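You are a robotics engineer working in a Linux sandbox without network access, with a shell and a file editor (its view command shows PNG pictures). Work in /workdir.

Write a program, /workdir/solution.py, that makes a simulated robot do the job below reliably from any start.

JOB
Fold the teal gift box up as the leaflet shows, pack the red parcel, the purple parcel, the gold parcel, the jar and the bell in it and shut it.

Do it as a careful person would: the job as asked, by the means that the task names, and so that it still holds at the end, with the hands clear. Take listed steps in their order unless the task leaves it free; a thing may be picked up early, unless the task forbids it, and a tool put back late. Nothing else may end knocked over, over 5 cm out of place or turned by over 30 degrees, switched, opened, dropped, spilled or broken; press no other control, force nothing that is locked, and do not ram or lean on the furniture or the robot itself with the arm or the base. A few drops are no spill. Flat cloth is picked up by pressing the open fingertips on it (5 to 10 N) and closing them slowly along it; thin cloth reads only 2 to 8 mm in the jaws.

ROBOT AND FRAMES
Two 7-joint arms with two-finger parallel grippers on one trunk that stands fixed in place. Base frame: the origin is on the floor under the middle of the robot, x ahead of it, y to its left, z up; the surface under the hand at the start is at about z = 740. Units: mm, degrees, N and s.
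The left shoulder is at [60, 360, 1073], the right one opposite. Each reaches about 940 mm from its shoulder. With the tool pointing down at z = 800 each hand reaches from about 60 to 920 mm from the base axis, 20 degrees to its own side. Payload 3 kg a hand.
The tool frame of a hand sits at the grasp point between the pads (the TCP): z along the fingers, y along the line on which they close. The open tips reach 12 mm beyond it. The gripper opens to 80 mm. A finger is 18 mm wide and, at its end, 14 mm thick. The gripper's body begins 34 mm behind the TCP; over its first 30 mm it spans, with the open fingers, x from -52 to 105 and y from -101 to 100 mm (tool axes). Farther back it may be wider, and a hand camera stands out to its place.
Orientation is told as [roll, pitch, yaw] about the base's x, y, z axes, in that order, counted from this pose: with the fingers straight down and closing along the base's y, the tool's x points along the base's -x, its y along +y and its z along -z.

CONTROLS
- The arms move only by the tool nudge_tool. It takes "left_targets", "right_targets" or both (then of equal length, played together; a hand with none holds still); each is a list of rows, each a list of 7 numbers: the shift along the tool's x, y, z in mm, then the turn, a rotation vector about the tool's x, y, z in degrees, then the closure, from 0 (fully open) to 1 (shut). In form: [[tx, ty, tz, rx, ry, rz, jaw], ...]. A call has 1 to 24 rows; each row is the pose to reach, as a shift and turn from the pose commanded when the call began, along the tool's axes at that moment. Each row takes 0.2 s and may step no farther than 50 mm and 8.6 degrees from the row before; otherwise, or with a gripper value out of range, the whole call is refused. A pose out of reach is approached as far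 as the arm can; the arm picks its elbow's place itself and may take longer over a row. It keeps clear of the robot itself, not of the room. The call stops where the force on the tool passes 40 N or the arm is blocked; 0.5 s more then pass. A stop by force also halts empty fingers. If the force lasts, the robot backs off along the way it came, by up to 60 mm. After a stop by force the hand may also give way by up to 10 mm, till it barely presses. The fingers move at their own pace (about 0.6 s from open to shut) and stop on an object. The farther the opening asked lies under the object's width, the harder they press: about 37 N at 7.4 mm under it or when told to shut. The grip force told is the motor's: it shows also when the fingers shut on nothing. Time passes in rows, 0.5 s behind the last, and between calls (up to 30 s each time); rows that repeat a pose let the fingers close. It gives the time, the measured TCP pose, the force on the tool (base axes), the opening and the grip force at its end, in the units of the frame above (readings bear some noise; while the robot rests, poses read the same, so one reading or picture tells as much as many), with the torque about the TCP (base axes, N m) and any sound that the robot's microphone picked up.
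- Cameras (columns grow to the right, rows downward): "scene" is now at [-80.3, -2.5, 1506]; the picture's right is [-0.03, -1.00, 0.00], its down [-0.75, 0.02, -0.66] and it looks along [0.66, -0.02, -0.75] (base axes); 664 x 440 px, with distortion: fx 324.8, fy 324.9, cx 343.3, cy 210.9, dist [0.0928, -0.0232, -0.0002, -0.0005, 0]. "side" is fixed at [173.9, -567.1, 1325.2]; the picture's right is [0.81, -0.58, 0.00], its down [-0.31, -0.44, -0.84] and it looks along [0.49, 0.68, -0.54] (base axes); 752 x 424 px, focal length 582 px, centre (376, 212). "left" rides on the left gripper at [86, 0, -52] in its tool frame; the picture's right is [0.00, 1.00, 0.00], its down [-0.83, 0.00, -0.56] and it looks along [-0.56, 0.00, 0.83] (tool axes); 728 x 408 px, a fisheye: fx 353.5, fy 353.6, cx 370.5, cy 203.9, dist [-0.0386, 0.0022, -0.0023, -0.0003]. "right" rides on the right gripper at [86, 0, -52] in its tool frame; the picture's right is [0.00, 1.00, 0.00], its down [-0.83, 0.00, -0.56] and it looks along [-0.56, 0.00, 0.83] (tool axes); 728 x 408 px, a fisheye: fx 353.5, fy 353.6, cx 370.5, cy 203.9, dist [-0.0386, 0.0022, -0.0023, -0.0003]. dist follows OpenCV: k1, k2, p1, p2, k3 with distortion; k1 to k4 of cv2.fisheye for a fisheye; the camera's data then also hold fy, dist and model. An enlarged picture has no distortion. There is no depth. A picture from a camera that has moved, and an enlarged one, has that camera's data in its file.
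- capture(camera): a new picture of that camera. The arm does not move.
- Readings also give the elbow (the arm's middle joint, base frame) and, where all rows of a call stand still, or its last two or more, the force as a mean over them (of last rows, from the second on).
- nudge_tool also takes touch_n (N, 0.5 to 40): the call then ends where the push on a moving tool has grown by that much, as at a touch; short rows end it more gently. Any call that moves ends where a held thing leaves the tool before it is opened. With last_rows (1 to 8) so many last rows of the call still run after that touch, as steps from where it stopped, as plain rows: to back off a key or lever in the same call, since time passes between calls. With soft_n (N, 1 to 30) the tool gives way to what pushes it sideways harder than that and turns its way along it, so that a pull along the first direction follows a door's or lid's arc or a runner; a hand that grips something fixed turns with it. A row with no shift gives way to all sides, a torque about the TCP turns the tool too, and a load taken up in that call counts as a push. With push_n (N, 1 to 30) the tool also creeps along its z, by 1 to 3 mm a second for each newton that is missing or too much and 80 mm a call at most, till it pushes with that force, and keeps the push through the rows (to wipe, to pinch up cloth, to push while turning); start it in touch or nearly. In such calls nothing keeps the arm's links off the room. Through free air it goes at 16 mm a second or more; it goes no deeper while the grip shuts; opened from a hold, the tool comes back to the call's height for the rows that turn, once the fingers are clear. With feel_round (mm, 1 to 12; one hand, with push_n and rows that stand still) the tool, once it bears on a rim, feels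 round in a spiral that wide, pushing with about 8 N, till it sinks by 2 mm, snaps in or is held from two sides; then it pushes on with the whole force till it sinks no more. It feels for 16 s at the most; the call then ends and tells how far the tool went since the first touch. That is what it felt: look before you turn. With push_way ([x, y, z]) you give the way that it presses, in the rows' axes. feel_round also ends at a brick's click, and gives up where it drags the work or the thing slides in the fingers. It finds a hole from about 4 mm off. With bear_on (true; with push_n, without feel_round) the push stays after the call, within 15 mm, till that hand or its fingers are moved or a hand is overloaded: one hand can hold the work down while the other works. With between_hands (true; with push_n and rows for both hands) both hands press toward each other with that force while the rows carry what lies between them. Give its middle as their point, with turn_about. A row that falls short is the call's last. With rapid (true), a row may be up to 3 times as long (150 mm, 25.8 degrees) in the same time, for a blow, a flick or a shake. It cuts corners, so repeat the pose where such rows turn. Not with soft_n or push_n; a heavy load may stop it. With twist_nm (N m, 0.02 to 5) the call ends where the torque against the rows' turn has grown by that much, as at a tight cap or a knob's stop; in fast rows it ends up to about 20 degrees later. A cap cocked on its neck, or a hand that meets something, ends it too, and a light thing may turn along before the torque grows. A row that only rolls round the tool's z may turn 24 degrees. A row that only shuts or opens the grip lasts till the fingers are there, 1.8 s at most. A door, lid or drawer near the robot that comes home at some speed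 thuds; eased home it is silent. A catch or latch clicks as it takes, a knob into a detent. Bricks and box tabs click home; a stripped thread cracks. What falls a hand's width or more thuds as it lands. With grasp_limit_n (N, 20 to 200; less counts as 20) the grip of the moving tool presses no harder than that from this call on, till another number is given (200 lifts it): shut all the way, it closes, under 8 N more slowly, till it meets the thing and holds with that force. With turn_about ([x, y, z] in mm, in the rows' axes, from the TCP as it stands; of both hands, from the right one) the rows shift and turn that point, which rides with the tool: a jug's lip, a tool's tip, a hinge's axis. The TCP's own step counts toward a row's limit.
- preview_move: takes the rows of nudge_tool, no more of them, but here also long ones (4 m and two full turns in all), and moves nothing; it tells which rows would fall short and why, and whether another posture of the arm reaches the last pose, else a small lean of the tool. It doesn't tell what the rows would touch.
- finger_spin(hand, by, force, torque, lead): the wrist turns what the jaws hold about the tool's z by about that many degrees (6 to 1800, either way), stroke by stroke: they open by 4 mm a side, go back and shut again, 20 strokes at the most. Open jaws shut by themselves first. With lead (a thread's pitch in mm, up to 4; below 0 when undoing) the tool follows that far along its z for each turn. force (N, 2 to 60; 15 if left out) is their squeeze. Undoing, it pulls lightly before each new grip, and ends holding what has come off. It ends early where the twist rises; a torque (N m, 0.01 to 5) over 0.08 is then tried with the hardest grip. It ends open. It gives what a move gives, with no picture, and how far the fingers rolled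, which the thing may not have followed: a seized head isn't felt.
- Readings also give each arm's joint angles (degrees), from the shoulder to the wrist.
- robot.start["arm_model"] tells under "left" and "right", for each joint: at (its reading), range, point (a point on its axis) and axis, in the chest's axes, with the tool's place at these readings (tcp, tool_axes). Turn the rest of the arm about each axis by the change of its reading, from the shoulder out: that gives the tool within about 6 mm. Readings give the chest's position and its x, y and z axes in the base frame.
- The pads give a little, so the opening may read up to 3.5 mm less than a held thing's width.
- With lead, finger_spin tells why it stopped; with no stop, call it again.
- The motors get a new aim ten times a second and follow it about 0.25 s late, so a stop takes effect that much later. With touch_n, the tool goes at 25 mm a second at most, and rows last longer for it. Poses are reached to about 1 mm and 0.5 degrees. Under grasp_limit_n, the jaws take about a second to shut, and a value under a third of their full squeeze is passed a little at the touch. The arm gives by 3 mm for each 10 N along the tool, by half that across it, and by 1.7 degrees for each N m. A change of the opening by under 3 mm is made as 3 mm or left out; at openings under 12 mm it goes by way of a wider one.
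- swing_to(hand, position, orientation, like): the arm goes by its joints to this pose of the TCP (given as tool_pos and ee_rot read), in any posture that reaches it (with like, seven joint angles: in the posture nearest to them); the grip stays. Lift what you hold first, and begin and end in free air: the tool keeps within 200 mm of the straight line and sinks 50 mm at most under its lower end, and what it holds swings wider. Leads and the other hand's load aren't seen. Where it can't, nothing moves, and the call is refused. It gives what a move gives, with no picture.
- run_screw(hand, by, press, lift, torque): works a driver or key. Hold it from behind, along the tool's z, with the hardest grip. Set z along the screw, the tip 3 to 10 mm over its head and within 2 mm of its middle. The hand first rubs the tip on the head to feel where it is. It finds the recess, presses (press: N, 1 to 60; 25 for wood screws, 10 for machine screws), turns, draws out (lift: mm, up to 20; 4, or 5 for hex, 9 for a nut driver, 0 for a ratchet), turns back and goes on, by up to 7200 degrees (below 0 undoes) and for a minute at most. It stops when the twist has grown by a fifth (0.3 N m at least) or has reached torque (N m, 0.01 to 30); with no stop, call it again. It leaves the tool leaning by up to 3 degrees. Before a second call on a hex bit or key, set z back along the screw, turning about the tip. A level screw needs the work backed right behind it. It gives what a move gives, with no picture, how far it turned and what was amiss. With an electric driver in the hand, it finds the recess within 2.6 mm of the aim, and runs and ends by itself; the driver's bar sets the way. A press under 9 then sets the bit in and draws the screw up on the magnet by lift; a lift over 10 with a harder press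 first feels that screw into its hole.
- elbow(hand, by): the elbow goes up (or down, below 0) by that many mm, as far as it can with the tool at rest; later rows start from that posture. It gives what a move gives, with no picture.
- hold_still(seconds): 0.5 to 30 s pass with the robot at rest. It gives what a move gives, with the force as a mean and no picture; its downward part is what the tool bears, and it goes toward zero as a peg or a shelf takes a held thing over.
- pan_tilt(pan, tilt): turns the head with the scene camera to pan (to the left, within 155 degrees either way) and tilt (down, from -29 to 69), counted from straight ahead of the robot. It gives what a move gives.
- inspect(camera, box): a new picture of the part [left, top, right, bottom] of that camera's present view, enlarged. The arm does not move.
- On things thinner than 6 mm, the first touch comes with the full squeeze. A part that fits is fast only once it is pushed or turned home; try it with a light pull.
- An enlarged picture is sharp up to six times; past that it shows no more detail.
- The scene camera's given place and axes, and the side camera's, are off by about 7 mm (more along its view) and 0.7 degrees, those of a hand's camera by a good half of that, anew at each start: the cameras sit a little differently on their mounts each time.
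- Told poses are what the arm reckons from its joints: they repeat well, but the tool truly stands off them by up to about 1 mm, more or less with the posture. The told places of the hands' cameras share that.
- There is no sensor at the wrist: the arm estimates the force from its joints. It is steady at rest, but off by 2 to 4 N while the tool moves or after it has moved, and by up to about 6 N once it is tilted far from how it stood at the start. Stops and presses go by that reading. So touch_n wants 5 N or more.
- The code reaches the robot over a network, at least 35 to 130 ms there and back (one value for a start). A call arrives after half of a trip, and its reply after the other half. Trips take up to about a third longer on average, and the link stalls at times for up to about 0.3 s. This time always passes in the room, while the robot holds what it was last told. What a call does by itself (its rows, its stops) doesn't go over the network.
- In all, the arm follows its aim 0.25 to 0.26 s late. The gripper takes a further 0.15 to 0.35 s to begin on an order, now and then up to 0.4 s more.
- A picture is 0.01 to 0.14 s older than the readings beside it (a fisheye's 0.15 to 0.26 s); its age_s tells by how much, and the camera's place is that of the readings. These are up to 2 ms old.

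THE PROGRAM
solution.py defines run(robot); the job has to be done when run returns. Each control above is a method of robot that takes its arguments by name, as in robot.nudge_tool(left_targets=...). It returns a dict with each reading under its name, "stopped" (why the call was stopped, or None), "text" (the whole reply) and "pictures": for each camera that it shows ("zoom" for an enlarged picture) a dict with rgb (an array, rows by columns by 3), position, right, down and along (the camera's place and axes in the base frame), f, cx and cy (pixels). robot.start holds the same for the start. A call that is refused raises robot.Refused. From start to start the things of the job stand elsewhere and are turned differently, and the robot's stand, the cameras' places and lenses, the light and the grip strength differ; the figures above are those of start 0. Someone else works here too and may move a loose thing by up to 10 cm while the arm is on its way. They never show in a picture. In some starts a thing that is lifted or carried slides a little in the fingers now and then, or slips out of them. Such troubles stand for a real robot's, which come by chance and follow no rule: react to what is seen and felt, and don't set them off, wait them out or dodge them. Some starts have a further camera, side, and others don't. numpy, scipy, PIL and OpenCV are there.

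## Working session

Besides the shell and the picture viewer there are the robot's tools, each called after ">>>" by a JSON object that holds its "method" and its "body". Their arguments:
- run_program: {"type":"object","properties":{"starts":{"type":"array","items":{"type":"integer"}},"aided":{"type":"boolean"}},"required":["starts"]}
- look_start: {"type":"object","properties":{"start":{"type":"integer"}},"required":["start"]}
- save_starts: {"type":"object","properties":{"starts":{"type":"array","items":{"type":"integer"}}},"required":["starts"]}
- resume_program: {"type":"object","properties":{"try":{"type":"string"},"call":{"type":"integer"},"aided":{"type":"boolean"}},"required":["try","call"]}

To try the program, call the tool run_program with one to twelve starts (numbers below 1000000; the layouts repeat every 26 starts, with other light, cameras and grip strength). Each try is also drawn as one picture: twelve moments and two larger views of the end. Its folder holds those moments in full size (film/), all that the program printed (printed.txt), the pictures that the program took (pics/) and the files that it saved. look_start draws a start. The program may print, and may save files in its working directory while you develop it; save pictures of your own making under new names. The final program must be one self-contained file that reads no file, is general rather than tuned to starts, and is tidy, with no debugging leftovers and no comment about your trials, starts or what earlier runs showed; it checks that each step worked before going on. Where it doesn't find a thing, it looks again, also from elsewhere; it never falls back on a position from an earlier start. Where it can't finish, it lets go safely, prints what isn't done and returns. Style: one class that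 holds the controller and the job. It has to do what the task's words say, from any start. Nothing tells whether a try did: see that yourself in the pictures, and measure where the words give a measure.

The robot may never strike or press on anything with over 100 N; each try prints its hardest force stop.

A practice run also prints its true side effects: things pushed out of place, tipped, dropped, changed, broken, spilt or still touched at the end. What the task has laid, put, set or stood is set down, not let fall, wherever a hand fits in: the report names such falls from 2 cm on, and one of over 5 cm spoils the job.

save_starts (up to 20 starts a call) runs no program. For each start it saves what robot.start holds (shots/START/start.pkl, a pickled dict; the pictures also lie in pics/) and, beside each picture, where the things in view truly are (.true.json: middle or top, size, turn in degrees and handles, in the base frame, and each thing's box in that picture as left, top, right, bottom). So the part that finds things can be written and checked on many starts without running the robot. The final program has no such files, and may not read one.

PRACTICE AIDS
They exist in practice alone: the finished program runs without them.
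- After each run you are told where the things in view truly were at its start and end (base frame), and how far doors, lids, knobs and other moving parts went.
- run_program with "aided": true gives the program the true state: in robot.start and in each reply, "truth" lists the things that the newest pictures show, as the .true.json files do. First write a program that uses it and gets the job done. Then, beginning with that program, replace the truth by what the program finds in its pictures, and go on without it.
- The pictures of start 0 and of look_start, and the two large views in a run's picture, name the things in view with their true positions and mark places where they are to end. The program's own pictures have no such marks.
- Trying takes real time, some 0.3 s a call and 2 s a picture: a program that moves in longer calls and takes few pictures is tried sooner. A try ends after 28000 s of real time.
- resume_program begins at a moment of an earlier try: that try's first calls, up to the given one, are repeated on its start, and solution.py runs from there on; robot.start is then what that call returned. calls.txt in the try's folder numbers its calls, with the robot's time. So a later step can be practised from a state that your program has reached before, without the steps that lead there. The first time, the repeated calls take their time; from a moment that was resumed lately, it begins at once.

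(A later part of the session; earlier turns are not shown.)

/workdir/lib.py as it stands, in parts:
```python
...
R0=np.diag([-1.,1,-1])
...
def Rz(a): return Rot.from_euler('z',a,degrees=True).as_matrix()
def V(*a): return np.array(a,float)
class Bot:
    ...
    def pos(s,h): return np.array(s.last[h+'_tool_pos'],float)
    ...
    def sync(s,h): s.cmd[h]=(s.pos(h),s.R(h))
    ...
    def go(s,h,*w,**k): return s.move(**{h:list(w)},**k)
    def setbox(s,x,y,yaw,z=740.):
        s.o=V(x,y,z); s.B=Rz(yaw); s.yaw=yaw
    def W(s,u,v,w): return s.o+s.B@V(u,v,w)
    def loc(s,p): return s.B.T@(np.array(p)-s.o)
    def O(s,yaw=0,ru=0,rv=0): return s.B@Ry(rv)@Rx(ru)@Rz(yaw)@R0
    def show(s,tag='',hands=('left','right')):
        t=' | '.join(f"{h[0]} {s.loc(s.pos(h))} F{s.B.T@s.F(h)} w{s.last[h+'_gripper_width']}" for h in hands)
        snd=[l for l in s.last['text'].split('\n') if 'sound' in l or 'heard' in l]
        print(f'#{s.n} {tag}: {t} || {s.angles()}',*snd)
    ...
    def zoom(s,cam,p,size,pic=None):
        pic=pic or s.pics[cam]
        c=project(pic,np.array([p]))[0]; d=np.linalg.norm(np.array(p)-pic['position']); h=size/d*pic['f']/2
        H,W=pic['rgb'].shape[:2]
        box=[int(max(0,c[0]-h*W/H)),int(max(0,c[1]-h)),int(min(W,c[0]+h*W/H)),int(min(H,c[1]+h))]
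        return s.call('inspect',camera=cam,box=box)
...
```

>>> {"method": "run_program", "body": {"starts": [0], "aided": true}}

```text
start 0: the program ran to its end; ended at 75 s after 44 calls; force stops 0; side effects: none; picture: runs/012_start0/film.png
truly, at the start (base frame, mm): teal gift box middle [568.0, 123.0, 741.0], turned 4.0 degrees; red parcel middle [501.0, -100.0, 757.0], turned 152.0 degrees; teal gift box inside top [568.0, 125.0, 743.0], turned 4.0 degrees; purple parcel middle [614.0, -102.0, 757.0], turned -93.0 degrees; gold parcel middle [708.0, -207.0, 757.0], turned -125.0 degrees; jar middle [551.0, -200.0, 756.0], turned 7.0 degrees; bell middle [725.0, -69.0, 757.0], turned 180.0 degrees; teal gift box right back ear middle [705.0, 229.0, 741.0], turned to 0.0 degrees (shut 90.0, open 0.0); red saddle middle [598.0, -345.0, 760.0], turned -5.0 degrees; teal gift box back wall middle [561.0, 220.0, 741.0], turned to -0.0 degrees (shut 90.0, open 0.0); teal gift box right lid wing middle [688.0, 323.0, 741.0], turned to 0.0 degrees (shut 90.0, open 0.0); teal gift box lid middle [555.0, 311.0, 741.0], turned to 0.0 degrees (shut 90.0, open 0.0); teal gift box right side middle [712.0, 133.0, 741.0], turned to 0.0 degrees (shut 90.0, open 0.0); wooden elephant middle [714.0, -452.0, 791.0], turned -86.0 degrees; red wheel with axle middle [598.0, -470.0, 768.0], turned -69.0 degrees; yellow seat middle [503.0, -345.0, 751.0], turned 3.0 degrees
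truly, at the end (base frame, mm): teal gift box middle [550.0, 123.0, 741.0], turned 3.0 degrees; red parcel middle [501.0, -100.0, 757.0], turned 152.0 degrees; teal gift box inside top [550.0, 125.0, 743.0], turned 3.0 degrees; purple parcel middle [614.0, -102.0, 757.0], turned -93.0 degrees; gold parcel middle [708.0, -207.0, 757.0], turned -125.0 degrees; jar middle [551.0, -200.0, 756.0], turned 7.0 degrees; bell middle [725.0, -69.0, 757.0], turned 180.0 degrees; teal gift box right side middle [691.0, 130.0, 752.0], turned to 27.7 degrees (shut 90.0, open 0.0); teal gift box right back ear middle [686.0, 226.0, 752.0], turned to 0.3 degrees (shut 90.0, open 0.0); teal gift box right front ear middle [696.0, 31.0, 752.0], turned to 0.0 degrees (shut 90.0, open 0.0); teal gift box front wall middle [554.0, 26.0, 742.0], turned to 0.0 degrees (shut 90.0, open 0.0); teal gift box back wall middle [545.0, 220.0, 741.0], turned to 0.0 degrees (shut 90.0, open 0.0); teal gift box wall top middle [556.0, 1.0, 742.0], turned to -0.0 degrees (shut 90.0, open 0.0); teal gift box right lid wing middle [674.0, 321.0, 742.0], turned to 0.1 degrees (shut 90.0, open 0.0); teal gift box inner wall middle [557.0, -25.0, 742.0], turned to -0.0 degrees (shut 90.0, open 0.0); wish box leaflet middle [924.0, 187.0, 873.0], turned -78.0 degrees
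truly, parts that move: teal gift box right back ear turns from 90 (shut) to 0 (open) degrees: 0 at the start, 0 to 0.3 on the way, 0.3 at the end; teal gift box back wall turns from 90 (shut) to 0 (open) degrees: -0 at the start, -0 to 0.2 on the way, 0 at the end; teal gift box right lid wing turns from 90 (shut) to 0 (open) degrees: 0 at the start, 0 to 0.1 on the way, 0.1 at the end; teal gift box lid turns from 90 (shut) to 0 (open) degrees: 0 at the start, -0.1 to 0 on the way, 0 at the end; teal gift box right side turns from 90 (shut) to 0 (open) degrees: 0 at the start, 0 to 52.1 on the way, 27.7 at the end; teal gift box lid flap turns from 90 (shut) to 0 (open) degrees: 0 at the start, 0 to 0 on the way, 0 at the end; teal gift box right front ear turns from 90 (shut) to 0 (open) degrees: -0 at the start, -0 to -0 on the way, 0 at the end; teal gift box front wall turns from 90 (shut) to 0 (open) degrees: -0 at the start, -0 to 0.2 on the way, 0 at the end
6 g11.5 M0.26: l [127.2  -0.8  25.3] F[ 2.8 -1.1 15. ] w56.0 || RS=26.9 box[564.0, 123.0, 741.0] y4.0 t0
#17 a40 w54.5 g9.7 M0.51: l [123.5  -0.5  29.2] F[ 5.2  0.1 15.2] w53.5 || RS=36.4 box[564.0, 123.0, 741.0] y4.0 t0
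#18 a50 w51.9 g0.1 M0.43: l [117.5  -0.3  30.6] F[ 4.7  1.  13.9] w47.3 || RS=13.4 box[564.0, 123.0, 741.0] y4.0 t0
#21 open: l [123.4  -0.   39.2] F[ 4.5 -0.1  6.8] w79.2 || RS=13.4 box[558.0, 123.0, 741.0] y3.0 t0
#22 rel: l [133.3  -0.1  99.8] F[ 1.9 -0.1  0.8] w80.1 || RS=13.4 box[558.0, 123.0, 741.0] y3.0 t0
#25 press: l [130.9  -0.2  14.1] F[-10.4   5.3  23.6] w80.1 || RS=13.4 box[558.0, 123.0, 741.0] y3.0 t0
#26 sq 76.8 g1.0: l [131.3  -0.6  14.1] F[-8.6  3.8 23.1] w77.3 || RS=13.4 box[560.0, 123.0, 741.0] y3.0 t0
#27 sq 73.6 g3.1: l [131.4  -0.7  14.1] F[-6.2  2.  21.4] w74.2 || RS=13.5 box[561.0, 123.0, 741.0] y3.0 t0
#28 sq 70.4 g4.7: l [132.4  -0.4  14.1] F[-3.8  1.1 21.3] w71.4 || RS=13.7 box[561.0, 123.0, 741.0] y3.0 t0
#29 sq 67.2 g8.0: l [133.4  -0.6  14.3] F[-3.9  1.9 21.4] w69.4 || RS=13.7 box[561.0, 123.0, 741.0] y3.0 t0
#30 sq 64.0 g4.1: l [133.6  -0.5  14.3] F[ 1.   1.7 20. ] w64.7 || RS=14.5 box[559.0, 123.0, 741.0] y3.0 t0
#31 sq 60.8 g10.3: l [133.9  -0.5  14.3] F[ 0.8  1.  21.1] w63.3 || RS=14.5 box[559.0, 123.0, 741.0] y3.0 t0
#32 sq 57.6 g4.0: l [134.2  -0.6  14.2] F[ 1.7  1.  21.1] w58.5 || RS=14.6 box[557.0, 123.0, 741.0] y3.0 t0
#33 a5 w58.3 g3.0 M0.65: l [133.3  -0.7  15.7] F[ 6.9 -0.4 15.2] w58.2 || RS=18.6 box[557.0, 123.0, 741.0] y3.0 t0
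#34 a10 w58.0 g2.7 M0.73: l [132.5  -0.6  17.2] F[ 4.4  0.6 15.5] w58.0 || RS=22.7 box[557.0, 123.0, 741.0] y3.0 t0
#35 a15 w57.5 g4.8 M0.66: l [131.2  -0.7  18.9] F[ 5.2 -1.4 15.9] w57.4 || RS=27.1 box[557.0, 123.0, 741.0] y3.0 t0
#36 a20 w56.9 g3.0 M0.94: l [129.9  -0.5  20.8] F[ 5.8 -1.  15.2] w56.6 || RS=31.8 box[556.0, 123.0, 741.0] y3.0 t0
#37 a30 w55.3 g3.4 M0.71: l [126.5  -0.6  25. ] F[ 4.   0.8 13.8] w54.6 || RS=42.7 box[556.0, 123.0, 741.0] y3.0 t0
#38 a40 w53.2 g2.7 M0.78: l [122.5  -0.8  29.2] F[ 5.  -1.8 15.5] w52.1 || RS=52.1 box[556.0, 123.0, 741.0] y3.0 t0
#39 a50 w50.7 g0.0 M0.45: l [116.9  -0.6  30.6] F[ 1.5  0.9 16.1] w47.6 || RS=27.7 box[556.0, 123.0, 741.0] y3.0 t0
#42 open: l [123.   -0.8  39.5] F[1.9 0.6 7.3] w78.7 || RS=27.7 box[550.0, 123.0, 741.0] y3.0 t0
#43 rel: l [133.2  -0.2  99.3] F[ 0.5 -0.3  0.5] w79.5 || RS=27.7 box[550.0, 123.0, 741.0] y3.0 t0
#44 : l [133.3  -0.2  99.4] F[ 0.2 -0.6  1. ] w79.5 || RS=27.7 box[550.0, 123.0, 741.0] y3.0 t0
```

```bash
cd /workdir; ./p | head -14
```

```text
/workdir/runs/012_start0
#4 press: l [131.1  -0.2  14.2] F[-11.9   4.4  24.6] w79.8 ||  box[568.0, 123.0, 741.0] y4.0 t0
#5 sq 76.8 g0.0: l [131.6  -0.5  14.2] F[-8.7  3.5 23.4] w76.7 ||  box[570.0, 123.0, 741.0] y4.0 t0
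#6 sq 73.6 g4.5: l [131.5  -0.6  14.4] F[-6.  3. 22.] w75.0 ||  box[571.0, 123.0, 741.0] y4.0 t0
#7 sq 70.4 g5.0: l [132.3  -0.3  14.2] F[-4.6  1.4 21.9] w71.1 ||  box[570.0, 123.0, 741.0] y4.0 t0
#8 sq 67.2 g8.7: l [132.9  -0.5  14.3] F[-2.2  1.5 20.6] w69.7 ||  box[570.0, 123.0, 741.0] y4.0 t0
#9 sq 64.0 g6.8: l [133.4  -0.5  14.3] F[-0.6  1.9 19.9] w65.5 ||  box[568.0, 123.0, 741.0] y4.0 t0
#10 sq 60.8 g10.7: l [133.9  -0.4  14.2] F[ 1.6  0.6 19.4] w63.6 ||  box[568.0, 123.0, 741.0] y4.0 t0
#11 sq 57.6 g8.0: l [134.1  -0.5  14.2] F[ 2.5  1.7 20.9] w59.9 ||  box[566.0, 123.0, 741.0] y4.0 t0
#12 a5 w59.7 g6.9 M0.67: l [133.9  -0.4  15.8] F[ 5.  -0.  18.5] w59.6 || RS=4.0 box[566.0, 123.0, 741.0] y4.0 t0
#13 a10 w59.4 g6.8 M0.65: l [132.7  -0.4  17.4] F[ 4.7  0.2 14.5] w59.4 || RS=8.0 box[566.0, 123.0, 741.0] y4.0 t0
#14 a15 w58.9 g12.6 M0.75: l [131.8  -0.6  19.2] F[ 4.8 -0.3 17. ] w58.8 || RS=12.3 box[566.0, 123.0, 741.0] y4.0 t0
#15 a20 w58.3 g9.5 M0.85: l [130.   -0.5  21.3] F[ 5.5 -0.4 14.7] w58.0 || RS=17.1 box[565.0, 123.0, 741.0] y4.0 t0
#16 a30 w56.6 g11.5 M0.26: l [127.2  -0.8  25.3] F[ 2.8 -1.1 15. ] w56.0 || RS=26.9 box[564.0, 123.0, 741.0] y4.0 t0
```

```bash
cd /workdir
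cat > prim.py <<'E'
from lib import *
sin=lambda a:np.sin(np.radians(a)); cos=lambda a:np.cos(np.radians(a))
class Job(Bot):
    def locate(s):
        t=s.truth['teal gift box']; s.setbox(*t['centre'][:2],t['yaw'])
    def ang(s,n): return s.truth[n]['now']
    def g(s,h): return s.last[h+'_grip_force']
    def straddle(s,hand,H,e,yaw):
        """pose function in a crease's frame: H hinge point (box frame), e outward"""
        H=V(*H); e=V(*e); up=V(0,0,1); ax=np.cross(e,up)
        def pose(phi,w,D,z0):
            R=s.B@Rot.from_rotvec(ax*np.radians(phi)).as_matrix()@Rz(yaw)@R0
            d=e*cos(phi)+up*sin(phi); n=-e*sin(phi)+up*cos(phi)
            p=H-e*D+up*z0+d*(w/2+14.5)+n*12
            return s.W(*p),R
        return pose
    def rock(s,hand,H,e,yaw,L,a0,a1,verbose=False):
        pose=s.straddle(hand,H,e,yaw); J=lambda w:float(np.clip(1-w/80,0,1))
        reach=L*cos(a0)+1.5*sin(a0); D=94.5-reach-3.5
        s.go(hand,(*pose(-1.5,80,D,60),0.0))
        s.go(hand,(*pose(-1.5,80,D,12),0.0),step=25)
        s.go(hand,(*pose(-1.5,80,D,-7),0.0),step=4)
        w=69.; D-=3.5
        s.go(hand,(None,None,J(76)),(None,None,J(72.5)),(None,None,J(w)),(None,),(None,)); s.show(f'sq g{s.g(hand)}',[hand])
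        w0=s.last[hand+'_gripper_width']+1; D=w0+14.5-reach
        P=np.dot(s.loc(s.pos(hand))-V(*H),V(*e))-w0/2-14.5
        h=max(0,L*sin(a0))+1.0
        way=[]; As=np.linspace(a0,a1,int((a1-a0)/3)+1)[1:]
        def geo(a):
            slip=0.12*(a-a0)
            E=V(D-slip+L*cos(a),L*sin(a)-1.5); r=np.linalg.norm(E)
            return np.sqrt(r*r-h*h)-14.5,np.degrees(np.arctan2(E[1],E[0])-np.arcsin(h/r)),slip
        for a in As:
            w,phi,slip=geo(a)
            way.append((*pose(phi,w,-P-slip/2,-7-min(3,phi/3)),J(geo(min(a+5,a1))[0]-3)))
        if verbose:
            for i in range(0,len(way),3): s.go(hand,*way[i:i+3]); s.show(f'a{As[min(i+2,len(As)-1)]:.0f} g{s.g(hand)}',[hand])
        else: s.go(hand,*way); s.show(f'rocked phi{phi:.0f} g{s.g(hand)}',[hand])
        p=s.pos(hand); s.sync(hand); R=s.cmd[hand][1]; E=s.B@V(*e)
        s.go(hand,(p+V(0,0,4),),(p+V(0,0,6)+E*6,None,J(w+14)),(p+V(0,0,16)+E*12,None,0),(p+V(0,0,50)+E*14,)); s.show('rel',[hand])
    def squeeze(s,hand,H,e,yaw,L,a1):
        pose=s.straddle(hand,H,e,yaw); J=lambda w:float(np.clip(1-w/80,0,1))
        D=19.;w=50.
        s.go(hand,(*pose(-2,w,D,70),J(w)))
        s.go(hand,(*pose(-2,w,D,12),),step=25)
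        s.go(hand,(*pose(-2,w,D,-4),),step=4); s.show('press',[hand])
        for w,phi in ((40,0),(30,3),(20,6),(10,10),(2,14)):
            s.go(hand,(*pose(phi,w,D,-4),J(w)),step=2); s.show(f'w{w} g{s.g(hand)}',[hand])
        s.go(hand,(None,None,J(14)),(None,),(None,)); s.show('open',[hand])
        s.go(hand,(s.pos(hand)+V(0,0,70),)); s.show('rel',[hand])
E
cat > solution.py <<'E'
import sys,os
sys.path.insert(0,'/workdir')
from prim import *
def run(robot):
    b=Job(robot); b.pics=robot.start['pictures']
    b.locate()
    b.go('right',(V(500,-450,1050),None,1.0))
    for n,sg in (('right side',1),('left side',-1)):
        b.go('left',(b.W(sg*130,0,120),b.O(-90)))
        for i in range(3):
            b.locate(); a0=b.ang(n)
            if a0>27: break
            b.rock('left',(sg*121.5,0,0),(sg,0,0),-90,45.7,a0,a0+52,verbose=sg>0)
        b.locate()
        b.squeeze('left',(sg*121.5,0,0),(sg,0,0),-90,45.7,114)
    b.zoom('side',b.W(0,0,20),260)
E
```

```text
(no output)
```

>>> {"method": "run_program", "body": {"starts": [8], "aided": true}}

```text
start 8: the program ran to its end; ended at 122 s after 75 calls; force stops 10, the hardest at 47 N; side effects: none; picture: runs/013_start8/film.png
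truly, at the start (base frame, mm): teal gift box middle [702.0, 175.0, 741.0], turned 4.0 degrees; red parcel middle [621.0, -204.0, 757.0], turned 32.0 degrees; teal gift box inside top [702.0, 177.0, 743.0], turned 4.0 degrees; purple parcel middle [520.0, -185.0, 757.0], turned -86.0 degrees; gold parcel middle [752.0, -160.0, 757.0], turned 86.0 degrees; jar middle [600.0, -60.0, 756.0], turned 53.0 degrees; bell middle [843.0, -145.0, 757.0], turned -6.0 degrees; yellow seat middle [553.0, -395.0, 751.0], turned 3.0 degrees; red saddle middle [648.0, -395.0, 760.0], turned -5.0 degrees; teal gift box left back ear middle [551.0, 260.0, 741.0], turned to 0.0 degrees (shut 90.0, open 0.0); red wheel with axle middle [568.0, -520.0, 768.0], turned -69.0 degrees; teal gift box left side middle [558.0, 165.0, 741.0], turned to 0.0 degrees (shut 90.0, open 0.0); teal gift box back wall middle [695.0, 271.0, 741.0], turned to -0.0 degrees (shut 90.0, open 0.0); teal gift box left lid wing middle [554.0, 356.0, 741.0], turned to 0.0 degrees (shut 90.0, open 0.0); red wheel with axle middle [648.0, -520.0, 768.0], turned -69.0 degrees; teal gift box lid middle [688.0, 363.0, 741.0], turned to 0.0 degrees (shut 90.0, open 0.0)
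truly, at the end (base frame, mm): teal gift box middle [608.0, 181.0, 741.0], turned 3.0 degrees; red parcel middle [621.0, -204.0, 757.0], turned 32.0 degrees; teal gift box inside top [608.0, 183.0, 743.0], turned 3.0 degrees; purple parcel middle [520.0, -185.0, 757.0], turned -86.0 degrees; gold parcel middle [752.0, -160.0, 757.0], turned 86.0 degrees; jar middle [600.0, -60.0, 756.0], turned 53.0 degrees; bell middle [843.0, -145.0, 757.0], turned -6.0 degrees; teal gift box left side middle [464.0, 172.0, 742.0], turned to 0.3 degrees (shut 90.0, open 0.0); teal gift box left back ear middle [459.0, 268.0, 742.0], turned to 0.6 degrees (shut 90.0, open 0.0); teal gift box left front ear middle [470.0, 73.0, 742.0], turned to 0.5 degrees (shut 90.0, open 0.0); teal gift box back wall middle [602.0, 277.0, 742.0], turned to 0.0 degrees (shut 90.0, open 0.0); teal gift box front wall middle [614.0, 84.0, 742.0], turned to 0.2 degrees (shut 90.0, open 0.0); teal gift box wall top middle [615.0, 58.0, 742.0], turned to -0.0 degrees (shut 90.0, open 0.0); teal gift box left lid wing middle [463.0, 364.0, 742.0], turned to 0.3 degrees (shut 90.0, open 0.0); teal gift box inner wall middle [617.0, 33.0, 742.0], turned to -0.0 degrees (shut 90.0, open 0.0); teal gift box lid middle [597.0, 369.0, 742.0], turned to -0.0 degrees (shut 90.0, open 0.0)
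truly, parts that move: teal gift box left back ear turns from 90 (shut) to 0 (open) degrees: 0 at the start, 0 to 0.6 on the way, 0.6 at the end; teal gift box left side turns from 90 (shut) to 0 (open) degrees: 0 at the start, -0.4 to 1 on the way, 0.3 at the end; teal gift box back wall turns from 90 (shut) to 0 (open) degrees: -0 at the start, -0.6 to 0.1 on the way, 0 at the end; teal gift box left lid wing turns from 90 (shut) to 0 (open) degrees: 0 at the start, 0 to 0.3 on the way, 0.3 at the end; teal gift box lid turns from 90 (shut) to 0 (open) degrees: 0 at the start, -0.1 to 0.2 on the way, -0 at the end; teal gift box right side turns from 90 (shut) to 0 (open) degrees: 0 at the start, 0 to 103.3 on the way, 55.4 at the end; teal gift box right back ear turns from 90 (shut) to 0 (open) degrees: 0 at the start, 0 to 0.2 on the way, 0.1 at the end; teal gift box right front ear turns from 90 (shut) to 0 (open) degrees: -0 at the start, -0.1 to -0 on the way, -0.1 at the end
.7: l [-129.8   -1.6   12.3] F[-6.2  5.2 26.5] w73.7 || LS=0.8 box[552.0, 179.0, 741.0] y1.0 t0
  stopped: stopped in row 7 (left hand): the force on the tool passed its limit at 43 N (the readings are from after the stop)
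#51 rocked phi27 g0.0: l [-125.2   -1.8   18.3] F[-0.7  0.5  3.2] w62.6 ||  box[562.0, 180.0, 741.0] y1.0 t0
#52 rel: l [-138.9   -0.9   67.1] F[1.1 0.3 0.1] w79.9 ||  box[565.0, 180.0, 742.0] y1.0 t0
  stopped: stopped in row 2 (left hand): the force on the tool passed its limit at 40 N (the readings are from after the stop)
#56 sq g0.2: l [-129.4   -0.2   13.3] F[ 0.5  1.1 -0.8] w72.2 ||  box[567.0, 180.0, 741.0] y1.0 t0
  stopped: stopped in row 7 (left hand): the force on the tool passed its limit at 47 N (the readings are from after the stop)
#57 rocked phi27 g6.4: l [-125.3   -0.6   19.9] F[ 0.6  1.  -0.3] w65.8 ||  box[576.0, 181.0, 741.0] y2.0 t0
#58 rel: l [-139.2    0.    68.8] F[0.1 2.  0.4] w79.9 ||  box[576.0, 181.0, 741.0] y2.0 t0
#62 sq g19.8: l [-129.5   -1.1   13. ] F[-3.2  2.9 25.1] w73.7 ||  box[576.0, 180.0, 741.0] y2.0 t0
  stopped: stopped in row 7 (left hand): the force on the tool passed its limit at 44 N (the readings are from after the stop)
#63 rocked phi27 g0.0: l [-126.5   -1.6   19.2] F[0.4 1.2 3.1] w71.5 || LS=1.0 box[587.0, 181.0, 741.0] y3.0 t0
#64 rel: l [-140.6   -0.8   68.7] F[0.9 1.8 0. ] w79.9 || LS=1.0 box[587.0, 181.0, 741.0] y3.0 t0
#67 press: l [-142.7    0.9   13.7] F[-5.1  5.6 21.6] w49.7 || LS=0.8 box[587.0, 181.0, 741.0] y3.0 t0
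  stopped: stopped in row 3 (left hand): the force on the tool passed its limit at 40 N (the readings are from after the stop)
#68 w40 g0.1: l [-140.     1.3   14.7] F[0.3 1.6 1. ] w48.0 ||  box[595.0, 183.0, 741.0] y3.0 t0
#69 w30 g0.1: l [-131.    -0.9   15.8] F[-4.7  4.8 17.9] w28.6 || LBE=0.6 box[600.0, 182.0, 741.0] y3.0 t0
#70 w20 g0.0: l [-126.1   -1.2   16.2] F[-6.3  2.4 15.7] w18.7 || LBE=0.6 box[600.0, 181.0, 741.0] y3.0 t0
  stopped: stopped in row 4 (left hand): the force on the tool passed its limit at 40 N (the readings are from after the stop)
#71 w10 g0.0: l [-119.9   -1.1   17.8] F[-2.   0.9  3.6] w14.4 || LBE=0.6 box[603.0, 181.0, 741.0] y3.0 t0
#72 w2 g0.1: l [-113.    -1.4   16.6] F[-1.2  2.2 17.2] w1.0 || LBE=0.6 box[603.0, 181.0, 741.0] y3.0 t0
#73 open: l [-113.    -2.2   19.8] F[-0.9  1.5  3.3] w14.2 || LBE=0.6 box[608.0, 181.0, 741.0] y3.0 t0
#74 rel: l [-113.3   -2.1   88.4] F[-0.7  1.  -0.5] w14.4 || LBE=0.6 box[608.0, 181.0, 741.0] y3.0 t0
```

```bash
cd /workdir; ./p | head -32
```

```text
/workdir/runs/013_start8
#6 sq g7.6: l [131.1  -0.   14. ] F[ 1.5 -0.7 14.2] w70.8 ||  box[702.0, 175.0, 741.0] y4.0 t0
#7 a9 g5.5: l [131.5  -0.3  16.5] F[ 1.6  0.8 14.3] w67.9 || RS=7.0 box[702.0, 175.0, 741.0] y4.0 t0
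#8 a18 g12.3: l [129.8  -0.5  19.9] F[ 3.  -1.5 14.2] w66.7 || RS=14.8 box[702.0, 175.0, 741.0] y4.0 t0
#9 a28 g12.3: l [128.4  -0.5  24. ] F[ 6.2  0.9 14.6] w63.6 || RS=24.1 box[702.0, 175.0, 741.0] y4.0 t0
#10 a37 g0.0: l [124.9  -0.3  26.4] F[ 3.3  3.  15.9] w57.6 || RS=7.0 box[703.0, 175.0, 741.0] y4.0 t0
#11 a46 g0.0: l [121.   -0.2  29.2] F[ 3.2  1.9 14.6] w53.8 || RS=7.0 box[703.0, 175.0, 741.0] y4.0 t0
#12 a52 g0.0: l [118.7  -0.4  31.2] F[ 4.9  3.  15.7] w53.5 || RS=7.0 box[703.0, 175.0, 741.0] y4.0 t0
#13 rel: l [129.6   0.3  70.8] F[2.2 0.8 0.6] w79.7 || RS=7.1 box[698.0, 175.0, 741.0] y4.0 t0
  stopped: stopped in row 2 (left hand): the force on the tool passed its limit at 40 N (the readings are from after the stop)
#17 sq g0.6: l [132.3   0.3  13.6] F[ 0.4  2.1 15.6] w68.9 || RS=8.3 box[699.0, 175.0, 741.0] y4.0 t0
#18 a16 g9.6: l [132.5  -0.1  16.5] F[-0.3  2.3 13.3] w64.3 || RS=10.2 box[698.0, 175.0, 741.0] y4.0 t0
#19 a25 g12.3: l [131.1  -0.1  19.7] F[ 1.1  2.2 14.1] w63.1 || RS=18.1 box[698.0, 175.0, 741.0] y4.0 t0
#20 a35 g11.6: l [129.4  -0.2  23.5] F[ 4.1  4.3 13.7] w60.7 || RS=27.2 box[698.0, 175.0, 741.0] y4.0 t0
#21 a44 g8.0: l [126.8  -0.3  27.4] F[ 7.1  3.  15.1] w56.2 || RS=36.3 box[697.0, 175.0, 741.0] y4.0 t0
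#22 a53 g2.1: l [123.7  -0.4  29.3] F[ 7.6  1.8 13. ] w51.6 || RS=41.9 box[694.0, 175.0, 741.0] y4.0 t0
#23 a59 g5.3: l [120.4  -0.6  31.4] F[ 6.9  2.7 16.2] w49.9 || RS=48.3 box[693.0, 175.0, 741.0] y4.0 t0
#24 rel: l [130.7  -0.1  70.6] F[ 1.7  1.9 -0.2] w79.4 || RS=20.9 box[687.0, 175.0, 741.0] y4.0 t0
  stopped: stopped in row 5 (left hand): the force on the tool passed its limit at 46 N (the readings are from after the stop)
#28 sq g0.1: l [126.7   0.6  13.9] F[1.4 1.7 4. ] w68.9 || RS=19.3 box[684.0, 175.0, 741.0] y3.0 t0
#29 a30 g8.4: l [126.1   0.   16.3] F[-1.   3.6 19. ] w63.1 || RS=25.9 box[683.0, 175.0, 741.0] y3.0 t0
#30 a39 g10.3: l [125.    0.3  19.3] F[ 2.6  2.7 17.3] w60.2 || RS=33.5 box[683.0, 175.0, 741.0] y3.0 t0
#31 a48 g11.4: l [123.1   0.   22.8] F[ 5.   3.  19.2] w56.9 || RS=43.2 box[683.0, 175.0, 741.0] y3.0 t0
#32 a58 g2.6: l [120.3  -0.1  24.6] F[ 7.9  2.4 18.2] w49.9 || RS=46.2 box[678.0, 175.0, 741.0] y3.0 t0
#33 a67 g7.7: l [117.1  -0.1  27.5] F[ 7.6  2.4 19.2] w46.1 || RS=54.9 box[677.0, 175.0, 741.0] y3.0 t0
#34 a73 g2.9: l [114.6  -0.3  28.3] F[ 7.5  2.1 18. ] w45.1 || RS=59.6 box[676.0, 174.0, 741.0] y3.0 t0
#35 rel: l [123.4  -0.   66.1] F[ 1.1  1.3 -0.6] w79.9 || RS=27.4 box[667.0, 175.0, 742.0] y2.0 t0
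  stopped: stopped in row 3 (left hand): the force on the tool passed its limit at 40 N (the readings are from after the stop)
#38 press: l [142.8   0.1  14. ] F[-4.3  3.3 12.9] w50.9 || RS=25.0 box[671.0, 174.0, 741.0] y2.0 t0
#39 w40 g0.1: l [139.7  -0.1  15.1] F[ 2.1  2.4 11.9] w40.3 || RS=31.8 box[671.0, 174.0, 741.0] y2.0 t0
  stopped: stopped in row 2 (left hand): the force on the tool passed its limit at 40 N (the readings are from after the stop)
#40 w30 g0.6: l [138.4   0.1  15.1] F[-0.9  2.   0.7] w33.4 || RS=35.0 box[670.0, 174.0, 741.0] y2.0 t0
```

```bash
cd /workdir; ls; echo ------; cat lib.py; echo ------; cat prim.py; echo -----; cat solution.py
```

```text
__pycache__
lib.py
m
p
pics
prim.py
runs
shots
solution.py
start0
tools
view
------
import numpy as np, cv2, json, pickle, time
from scipy.spatial.transform import Rotation as Rot
np.set_printoptions(precision=1,suppress=True,linewidth=200)
R0=np.diag([-1.,1,-1])
def rot(rpy): return Rot.from_euler('xyz',rpy,degrees=True).as_matrix()@R0
def rpy_of(R): return Rot.from_matrix(R@R0).as_euler('xyz',degrees=True)
def Rx(a): return Rot.from_euler('x',a,degrees=True).as_matrix()
def Ry(a): return Rot.from_euler('y',a,degrees=True).as_matrix()
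def Rz(a): return Rot.from_euler('z',a,degrees=True).as_matrix()
def V(*a): return np.array(a,float)
class Bot:
    def __init__(s,robot):
        s.robot=robot; s.last=robot.start; s.cmd={}; s.jaw={}; s.truth={}; s.n=0
        s.note(robot.start)
        for h in ('left','right'):
            s.sync(h); s.jaw[h]=float(np.clip(1-s.last[h+'_gripper_width']/80,0,1))
    def note(s,r):
        if 'left_tool_pos' in r: s.last=r
        for t in r.get('truth') or []: s.truth[t['name'].replace('teal gift box ','')]=t
        return r
    def call(s,name,**k):
        s.n+=1
        return s.note(getattr(s.robot,name)(**k))
    def pos(s,h): return np.array(s.last[h+'_tool_pos'],float)
    def R(s,h): return rot(s.last[h+'_ee_rot'])
    def F(s,h): return np.array(s.last[h+'_wrist_force'],float)
    def sync(s,h): s.cmd[h]=(s.pos(h),s.R(h))
    def swing(s,h,p,R,**k):
        r=s.call('swing_to',hand=h,position=list(map(float,p)),orientation=list(map(float,rpy_of(R))),**k)
        s.cmd[h]=(np.array(p,float),R); return r
    def move(s,left=None,right=None,step=40,turn=8,**k):
        ways={h:w for h,w in (('left',left),('right',right)) if w is not None}
        n=len(next(iter(ways.values())))
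        cur={h:(*s.cmd[h],s.jaw[h]) for h in ways}; rows={h:[] for h in ways}
        for i in range(n):
            tgt={}; m=1
            for h,w in ways.items():
                p,R,j=(list(w[i])+[None]*3)[:3]
                t=(cur[h][0] if p is None else np.array(p,float),cur[h][1] if R is None else R,cur[h][2] if j is None else j)
                tgt[h]=t
                m=max(m,int(np.ceil(np.linalg.norm(t[0]-cur[h][0])/step-1e-6)),int(np.ceil(np.degrees(Rot.from_matrix(cur[h][1].T@t[1]).magnitude())/turn-1e-6)))
            for h,t in tgt.items():
                c=cur[h]; rv=Rot.from_matrix(c[1].T@t[1]).as_rotvec()
                for q in range(1,m+1):
                    f=q/m
                    rows[h].append((c[0]+f*(t[0]-c[0]),c[1]@Rot.from_rotvec(f*rv).as_matrix(),c[2]+f*(t[2]-c[2])))
                cur[h]=t
        N=len(next(iter(rows.values())))
        i=0
        while i<N:
            e=min(N,i+24)
            for h in ways:
                while np.degrees(Rot.from_matrix(s.cmd[h][1].T@rows[h][e-1][1]).magnitude())>170: e-=1
            args={}
            for h in ways:
                p0,Rr=s.cmd[h]
                args[h+'_targets']=[[*map(float,Rr.T@(p-p0)),*map(float,Rot.from_matrix(Rr.T@R).as_rotvec(degrees=True)),float(j)] for p,R,j in rows[h][i:e]]
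            r=s.call('nudge_tool',**args,**k)
            for h in ways:
                s.cmd[h]=rows[h][e-1][:2]; s.jaw[h]=rows[h][e-1][2]
            if r['stopped']:
                print('  stopped:',r['stopped'].split(';')[0][:150])
                for h in ways: s.sync(h)
                return r
            i=e
        return r
    def go(s,h,*w,**k): return s.move(**{h:list(w)},**k)
    def setbox(s,x,y,yaw,z=740.):
        s.o=V(x,y,z); s.B=Rz(yaw); s.yaw=yaw
    def W(s,u,v,w): return s.o+s.B@V(u,v,w)
    def loc(s,p): return s.B.T@(np.array(p)-s.o)
    def O(s,yaw=0,ru=0,rv=0): return s.B@Ry(rv)@Rx(ru)@Rz(yaw)@R0
    def show(s,tag='',hands=('left','right')):
        t=' | '.join(f"{h[0]} {s.loc(s.pos(h))} F{s.B.T@s.F(h)} w{s.last[h+'_gripper_width']}" for h in hands)
        snd=[l for l in s.last['text'].split('\n') if 'sound' in l or 'heard' in l]
        print(f'#{s.n} {tag}: {t} || {s.angles()}',*snd)
    def angles(s,r=None):
        T=(r or s.last).get('truth') or []
        b=[t for t in T if t['name']=='teal gift box']
        ab=lambda n:''.join(w[0].upper() for w in n.replace('teal gift box ','').split())
        return ' '.join(f"{ab(t['name'])}={t['now']}" for t in T if 'now' in t and 'gift' in t['name'] and abs(t['now'])>0.5)+' '+' '.join(f"box{t['centre']} y{t['yaw']} t{t['tilt']}" for t in b)
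    def zoom(s,cam,p,size,pic=None):
        pic=pic or s.pics[cam]
        c=project(pic,np.array([p]))[0]; d=np.linalg.norm(np.array(p)-pic['position']); h=size/d*pic['f']/2
        H,W=pic['rgb'].shape[:2]
        box=[int(max(0,c[0]-h*W/H)),int(max(0,c[1]-h)),int(min(W,c[0]+h*W/H)),int(min(H,c[1]+h))]
        return s.call('inspect',camera=cam,box=box)
def project(pic,P):
    A=np.array([pic['right'],pic['down'],pic['along']]); c=(np.asarray(P,float)-pic['position'])@A.T
    x,y=c[...,0]/c[...,2],c[...,1]/c[...,2]; m=pic.get('model')
    if m=='fisheye':
        r=np.hypot(c[...,0],c[...,1])+1e-9; th=np.arctan2(r,c[...,2]); k=pic['dist']; t2=th*th
        d=th*(1+t2*(k[0]+t2*(k[1]+t2*(k[2]+t2*k[3])))); x,y=d*c[...,0]/r,d*c[...,1]/r
    elif m=='radial':
        k1,k2,p1,p2,k3=pic['dist']; r2=x*x+y*y; g=1+r2*(k1+r2*(k2+r2*k3))
        x,y=x*g+2*p1*x*y+p2*(r2+2*x*x),y*g+p1*(r2+2*y*y)+2*p2*x*y
    return np.stack([pic['f']*x+pic['cx'],pic.get('fy',pic['f'])*y+pic['cy']],-1)
def loadpic(path):
    p=json.load(open(path.replace('.png','.json')))
    for k in ('position','right','down','along'): p[k]=np.array(p[k])
    p['rgb']=cv2.imread(path)[:,:,::-1].copy(); return p
------
from lib import *
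sin=lambda a:np.sin(np.radians(a)); cos=lambda a:np.cos(np.radians(a))
class Job(Bot):
    def locate(s):
        t=s.truth['teal gift box']; s.setbox(*t['centre'][:2],t['yaw'])
    def ang(s,n): return s.truth[n]['now']
    def g(s,h): return s.last[h+'_grip_force']
    def straddle(s,hand,H,e,yaw):
        """pose function in a crease's frame: H hinge point (box frame), e outward"""
        H=V(*H); e=V(*e); up=V(0,0,1); ax=np.cross(e,up)
        def pose(phi,w,D,z0):
            R=s.B@Rot.from_rotvec(ax*np.radians(phi)).as_matrix()@Rz(yaw)@R0
            d=e*cos(phi)+up*sin(phi); n=-e*sin(phi)+up*cos(phi)
            p=H-e*D+up*z0+d*(w/2+14.5)+n*12
            return s.W(*p),R
        return pose
    def rock(s,hand,H,e,yaw,L,a0,a1,verbose=False):
        pose=s.straddle(hand,H,e,yaw); J=lambda w:float(np.clip(1-w/80,0,1))
        reach=L*cos(a0)+1.5*sin(a0); D=94.5-reach-3.5
        s.go(hand,(*pose(-1.5,80,D,60),0.0))
        s.go(hand,(*pose(-1.5,80,D,12),0.0),step=25)
        s.go(hand,(*pose(-1.5,80,D,-7),0.0),step=4)
        w=69.; D-=3.5
        s.go(hand,(None,None,J(76)),(None,None,J(72.5)),(None,None,J(w)),(None,),(None,)); s.show(f'sq g{s.g(hand)}',[hand])
        w0=s.last[hand+'_gripper_width']+1; D=w0+14.5-reach
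        P=np.dot(s.loc(s.pos(hand))-V(*H),V(*e))-w0/2-14.5
        h=max(0,L*sin(a0))+1.0
        way=[]; As=np.linspace(a0,a1,int((a1-a0)/3)+1)[1:]
        def geo(a):
            slip=0.12*(a-a0)
            E=V(D-slip+L*cos(a),L*sin(a)-1.5); r=np.linalg.norm(E)
            return np.sqrt(r*r-h*h)-14.5,np.degrees(np.arctan2(E[1],E[0])-np.arcsin(h/r)),slip
        for a in As:
            w,phi,slip=geo(a)
            way.append((*pose(phi,w,-P-slip/2,-7-min(3,phi/3)),J(geo(min(a+5,a1))[0]-3)))
        if verbose:
            for i in range(0,len(way),3): s.go(hand,*way[i:i+3]); s.show(f'a{As[min(i+2,len(As)-1)]:.0f} g{s.g(hand)}',[hand])
        else: s.go(hand,*way); s.show(f'rocked phi{phi:.0f} g{s.g(hand)}',[hand])
        p=s.pos(hand); s.sync(hand); R=s.cmd[hand][1]; E=s.B@V(*e)
        s.go(hand,(p+V(0,0,4),),(p+V(0,0,6)+E*6,None,J(w+14)),(p+V(0,0,16)+E*12,None,0),(p+V(0,0,50)+E*14,)); s.show('rel',[hand])
    def squeeze(s,hand,H,e,yaw,L,a1):
        pose=s.straddle(hand,H,e,yaw); J=lambda w:float(np.clip(1-w/80,0,1))
        D=19.;w=50.
        s.go(hand,(*pose(-2,w,D,70),J(w)))
        s.go(hand,(*pose(-2,w,D,12),),step=25)
        s.go(hand,(*pose(-2,w,D,-4),),step=4); s.show('press',[hand])
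        for w,phi in ((40,0),(30,3),(20,6),(10,10),(2,14)):
            s.go(hand,(*pose(phi,w,D,-4),J(w)),step=2); s.show(f'w{w} g{s.g(hand)}',[hand])
        s.go(hand,(None,None,J(14)),(None,),(None,)); s.show('open',[hand])
        s.go(hand,(s.pos(hand)+V(0,0,70),)); s.show('rel',[hand])
-----
import sys,os
sys.path.insert(0,'/workdir')
from prim import *
def run(robot):
    b=Job(robot); b.pics=robot.start['pictures']
    b.locate()
    b.go('right',(V(500,-450,1050),None,1.0))
    for n,sg in (('right side',1),('left side',-1)):
        b.go('left',(b.W(sg*130,0,120),b.O(-90)))
        for i in range(3):
            b.locate(); a0=b.ang(n)
            if a0>27: break
            b.rock('left',(sg*121.5,0,0),(sg,0,0),-90,45.7,a0,a0+52,verbose=sg>0)
        b.locate()
        b.squeeze('left',(sg*121.5,0,0),(sg,0,0),-90,45.7,114)
    b.zoom('side',b.W(0,0,20),260)
```

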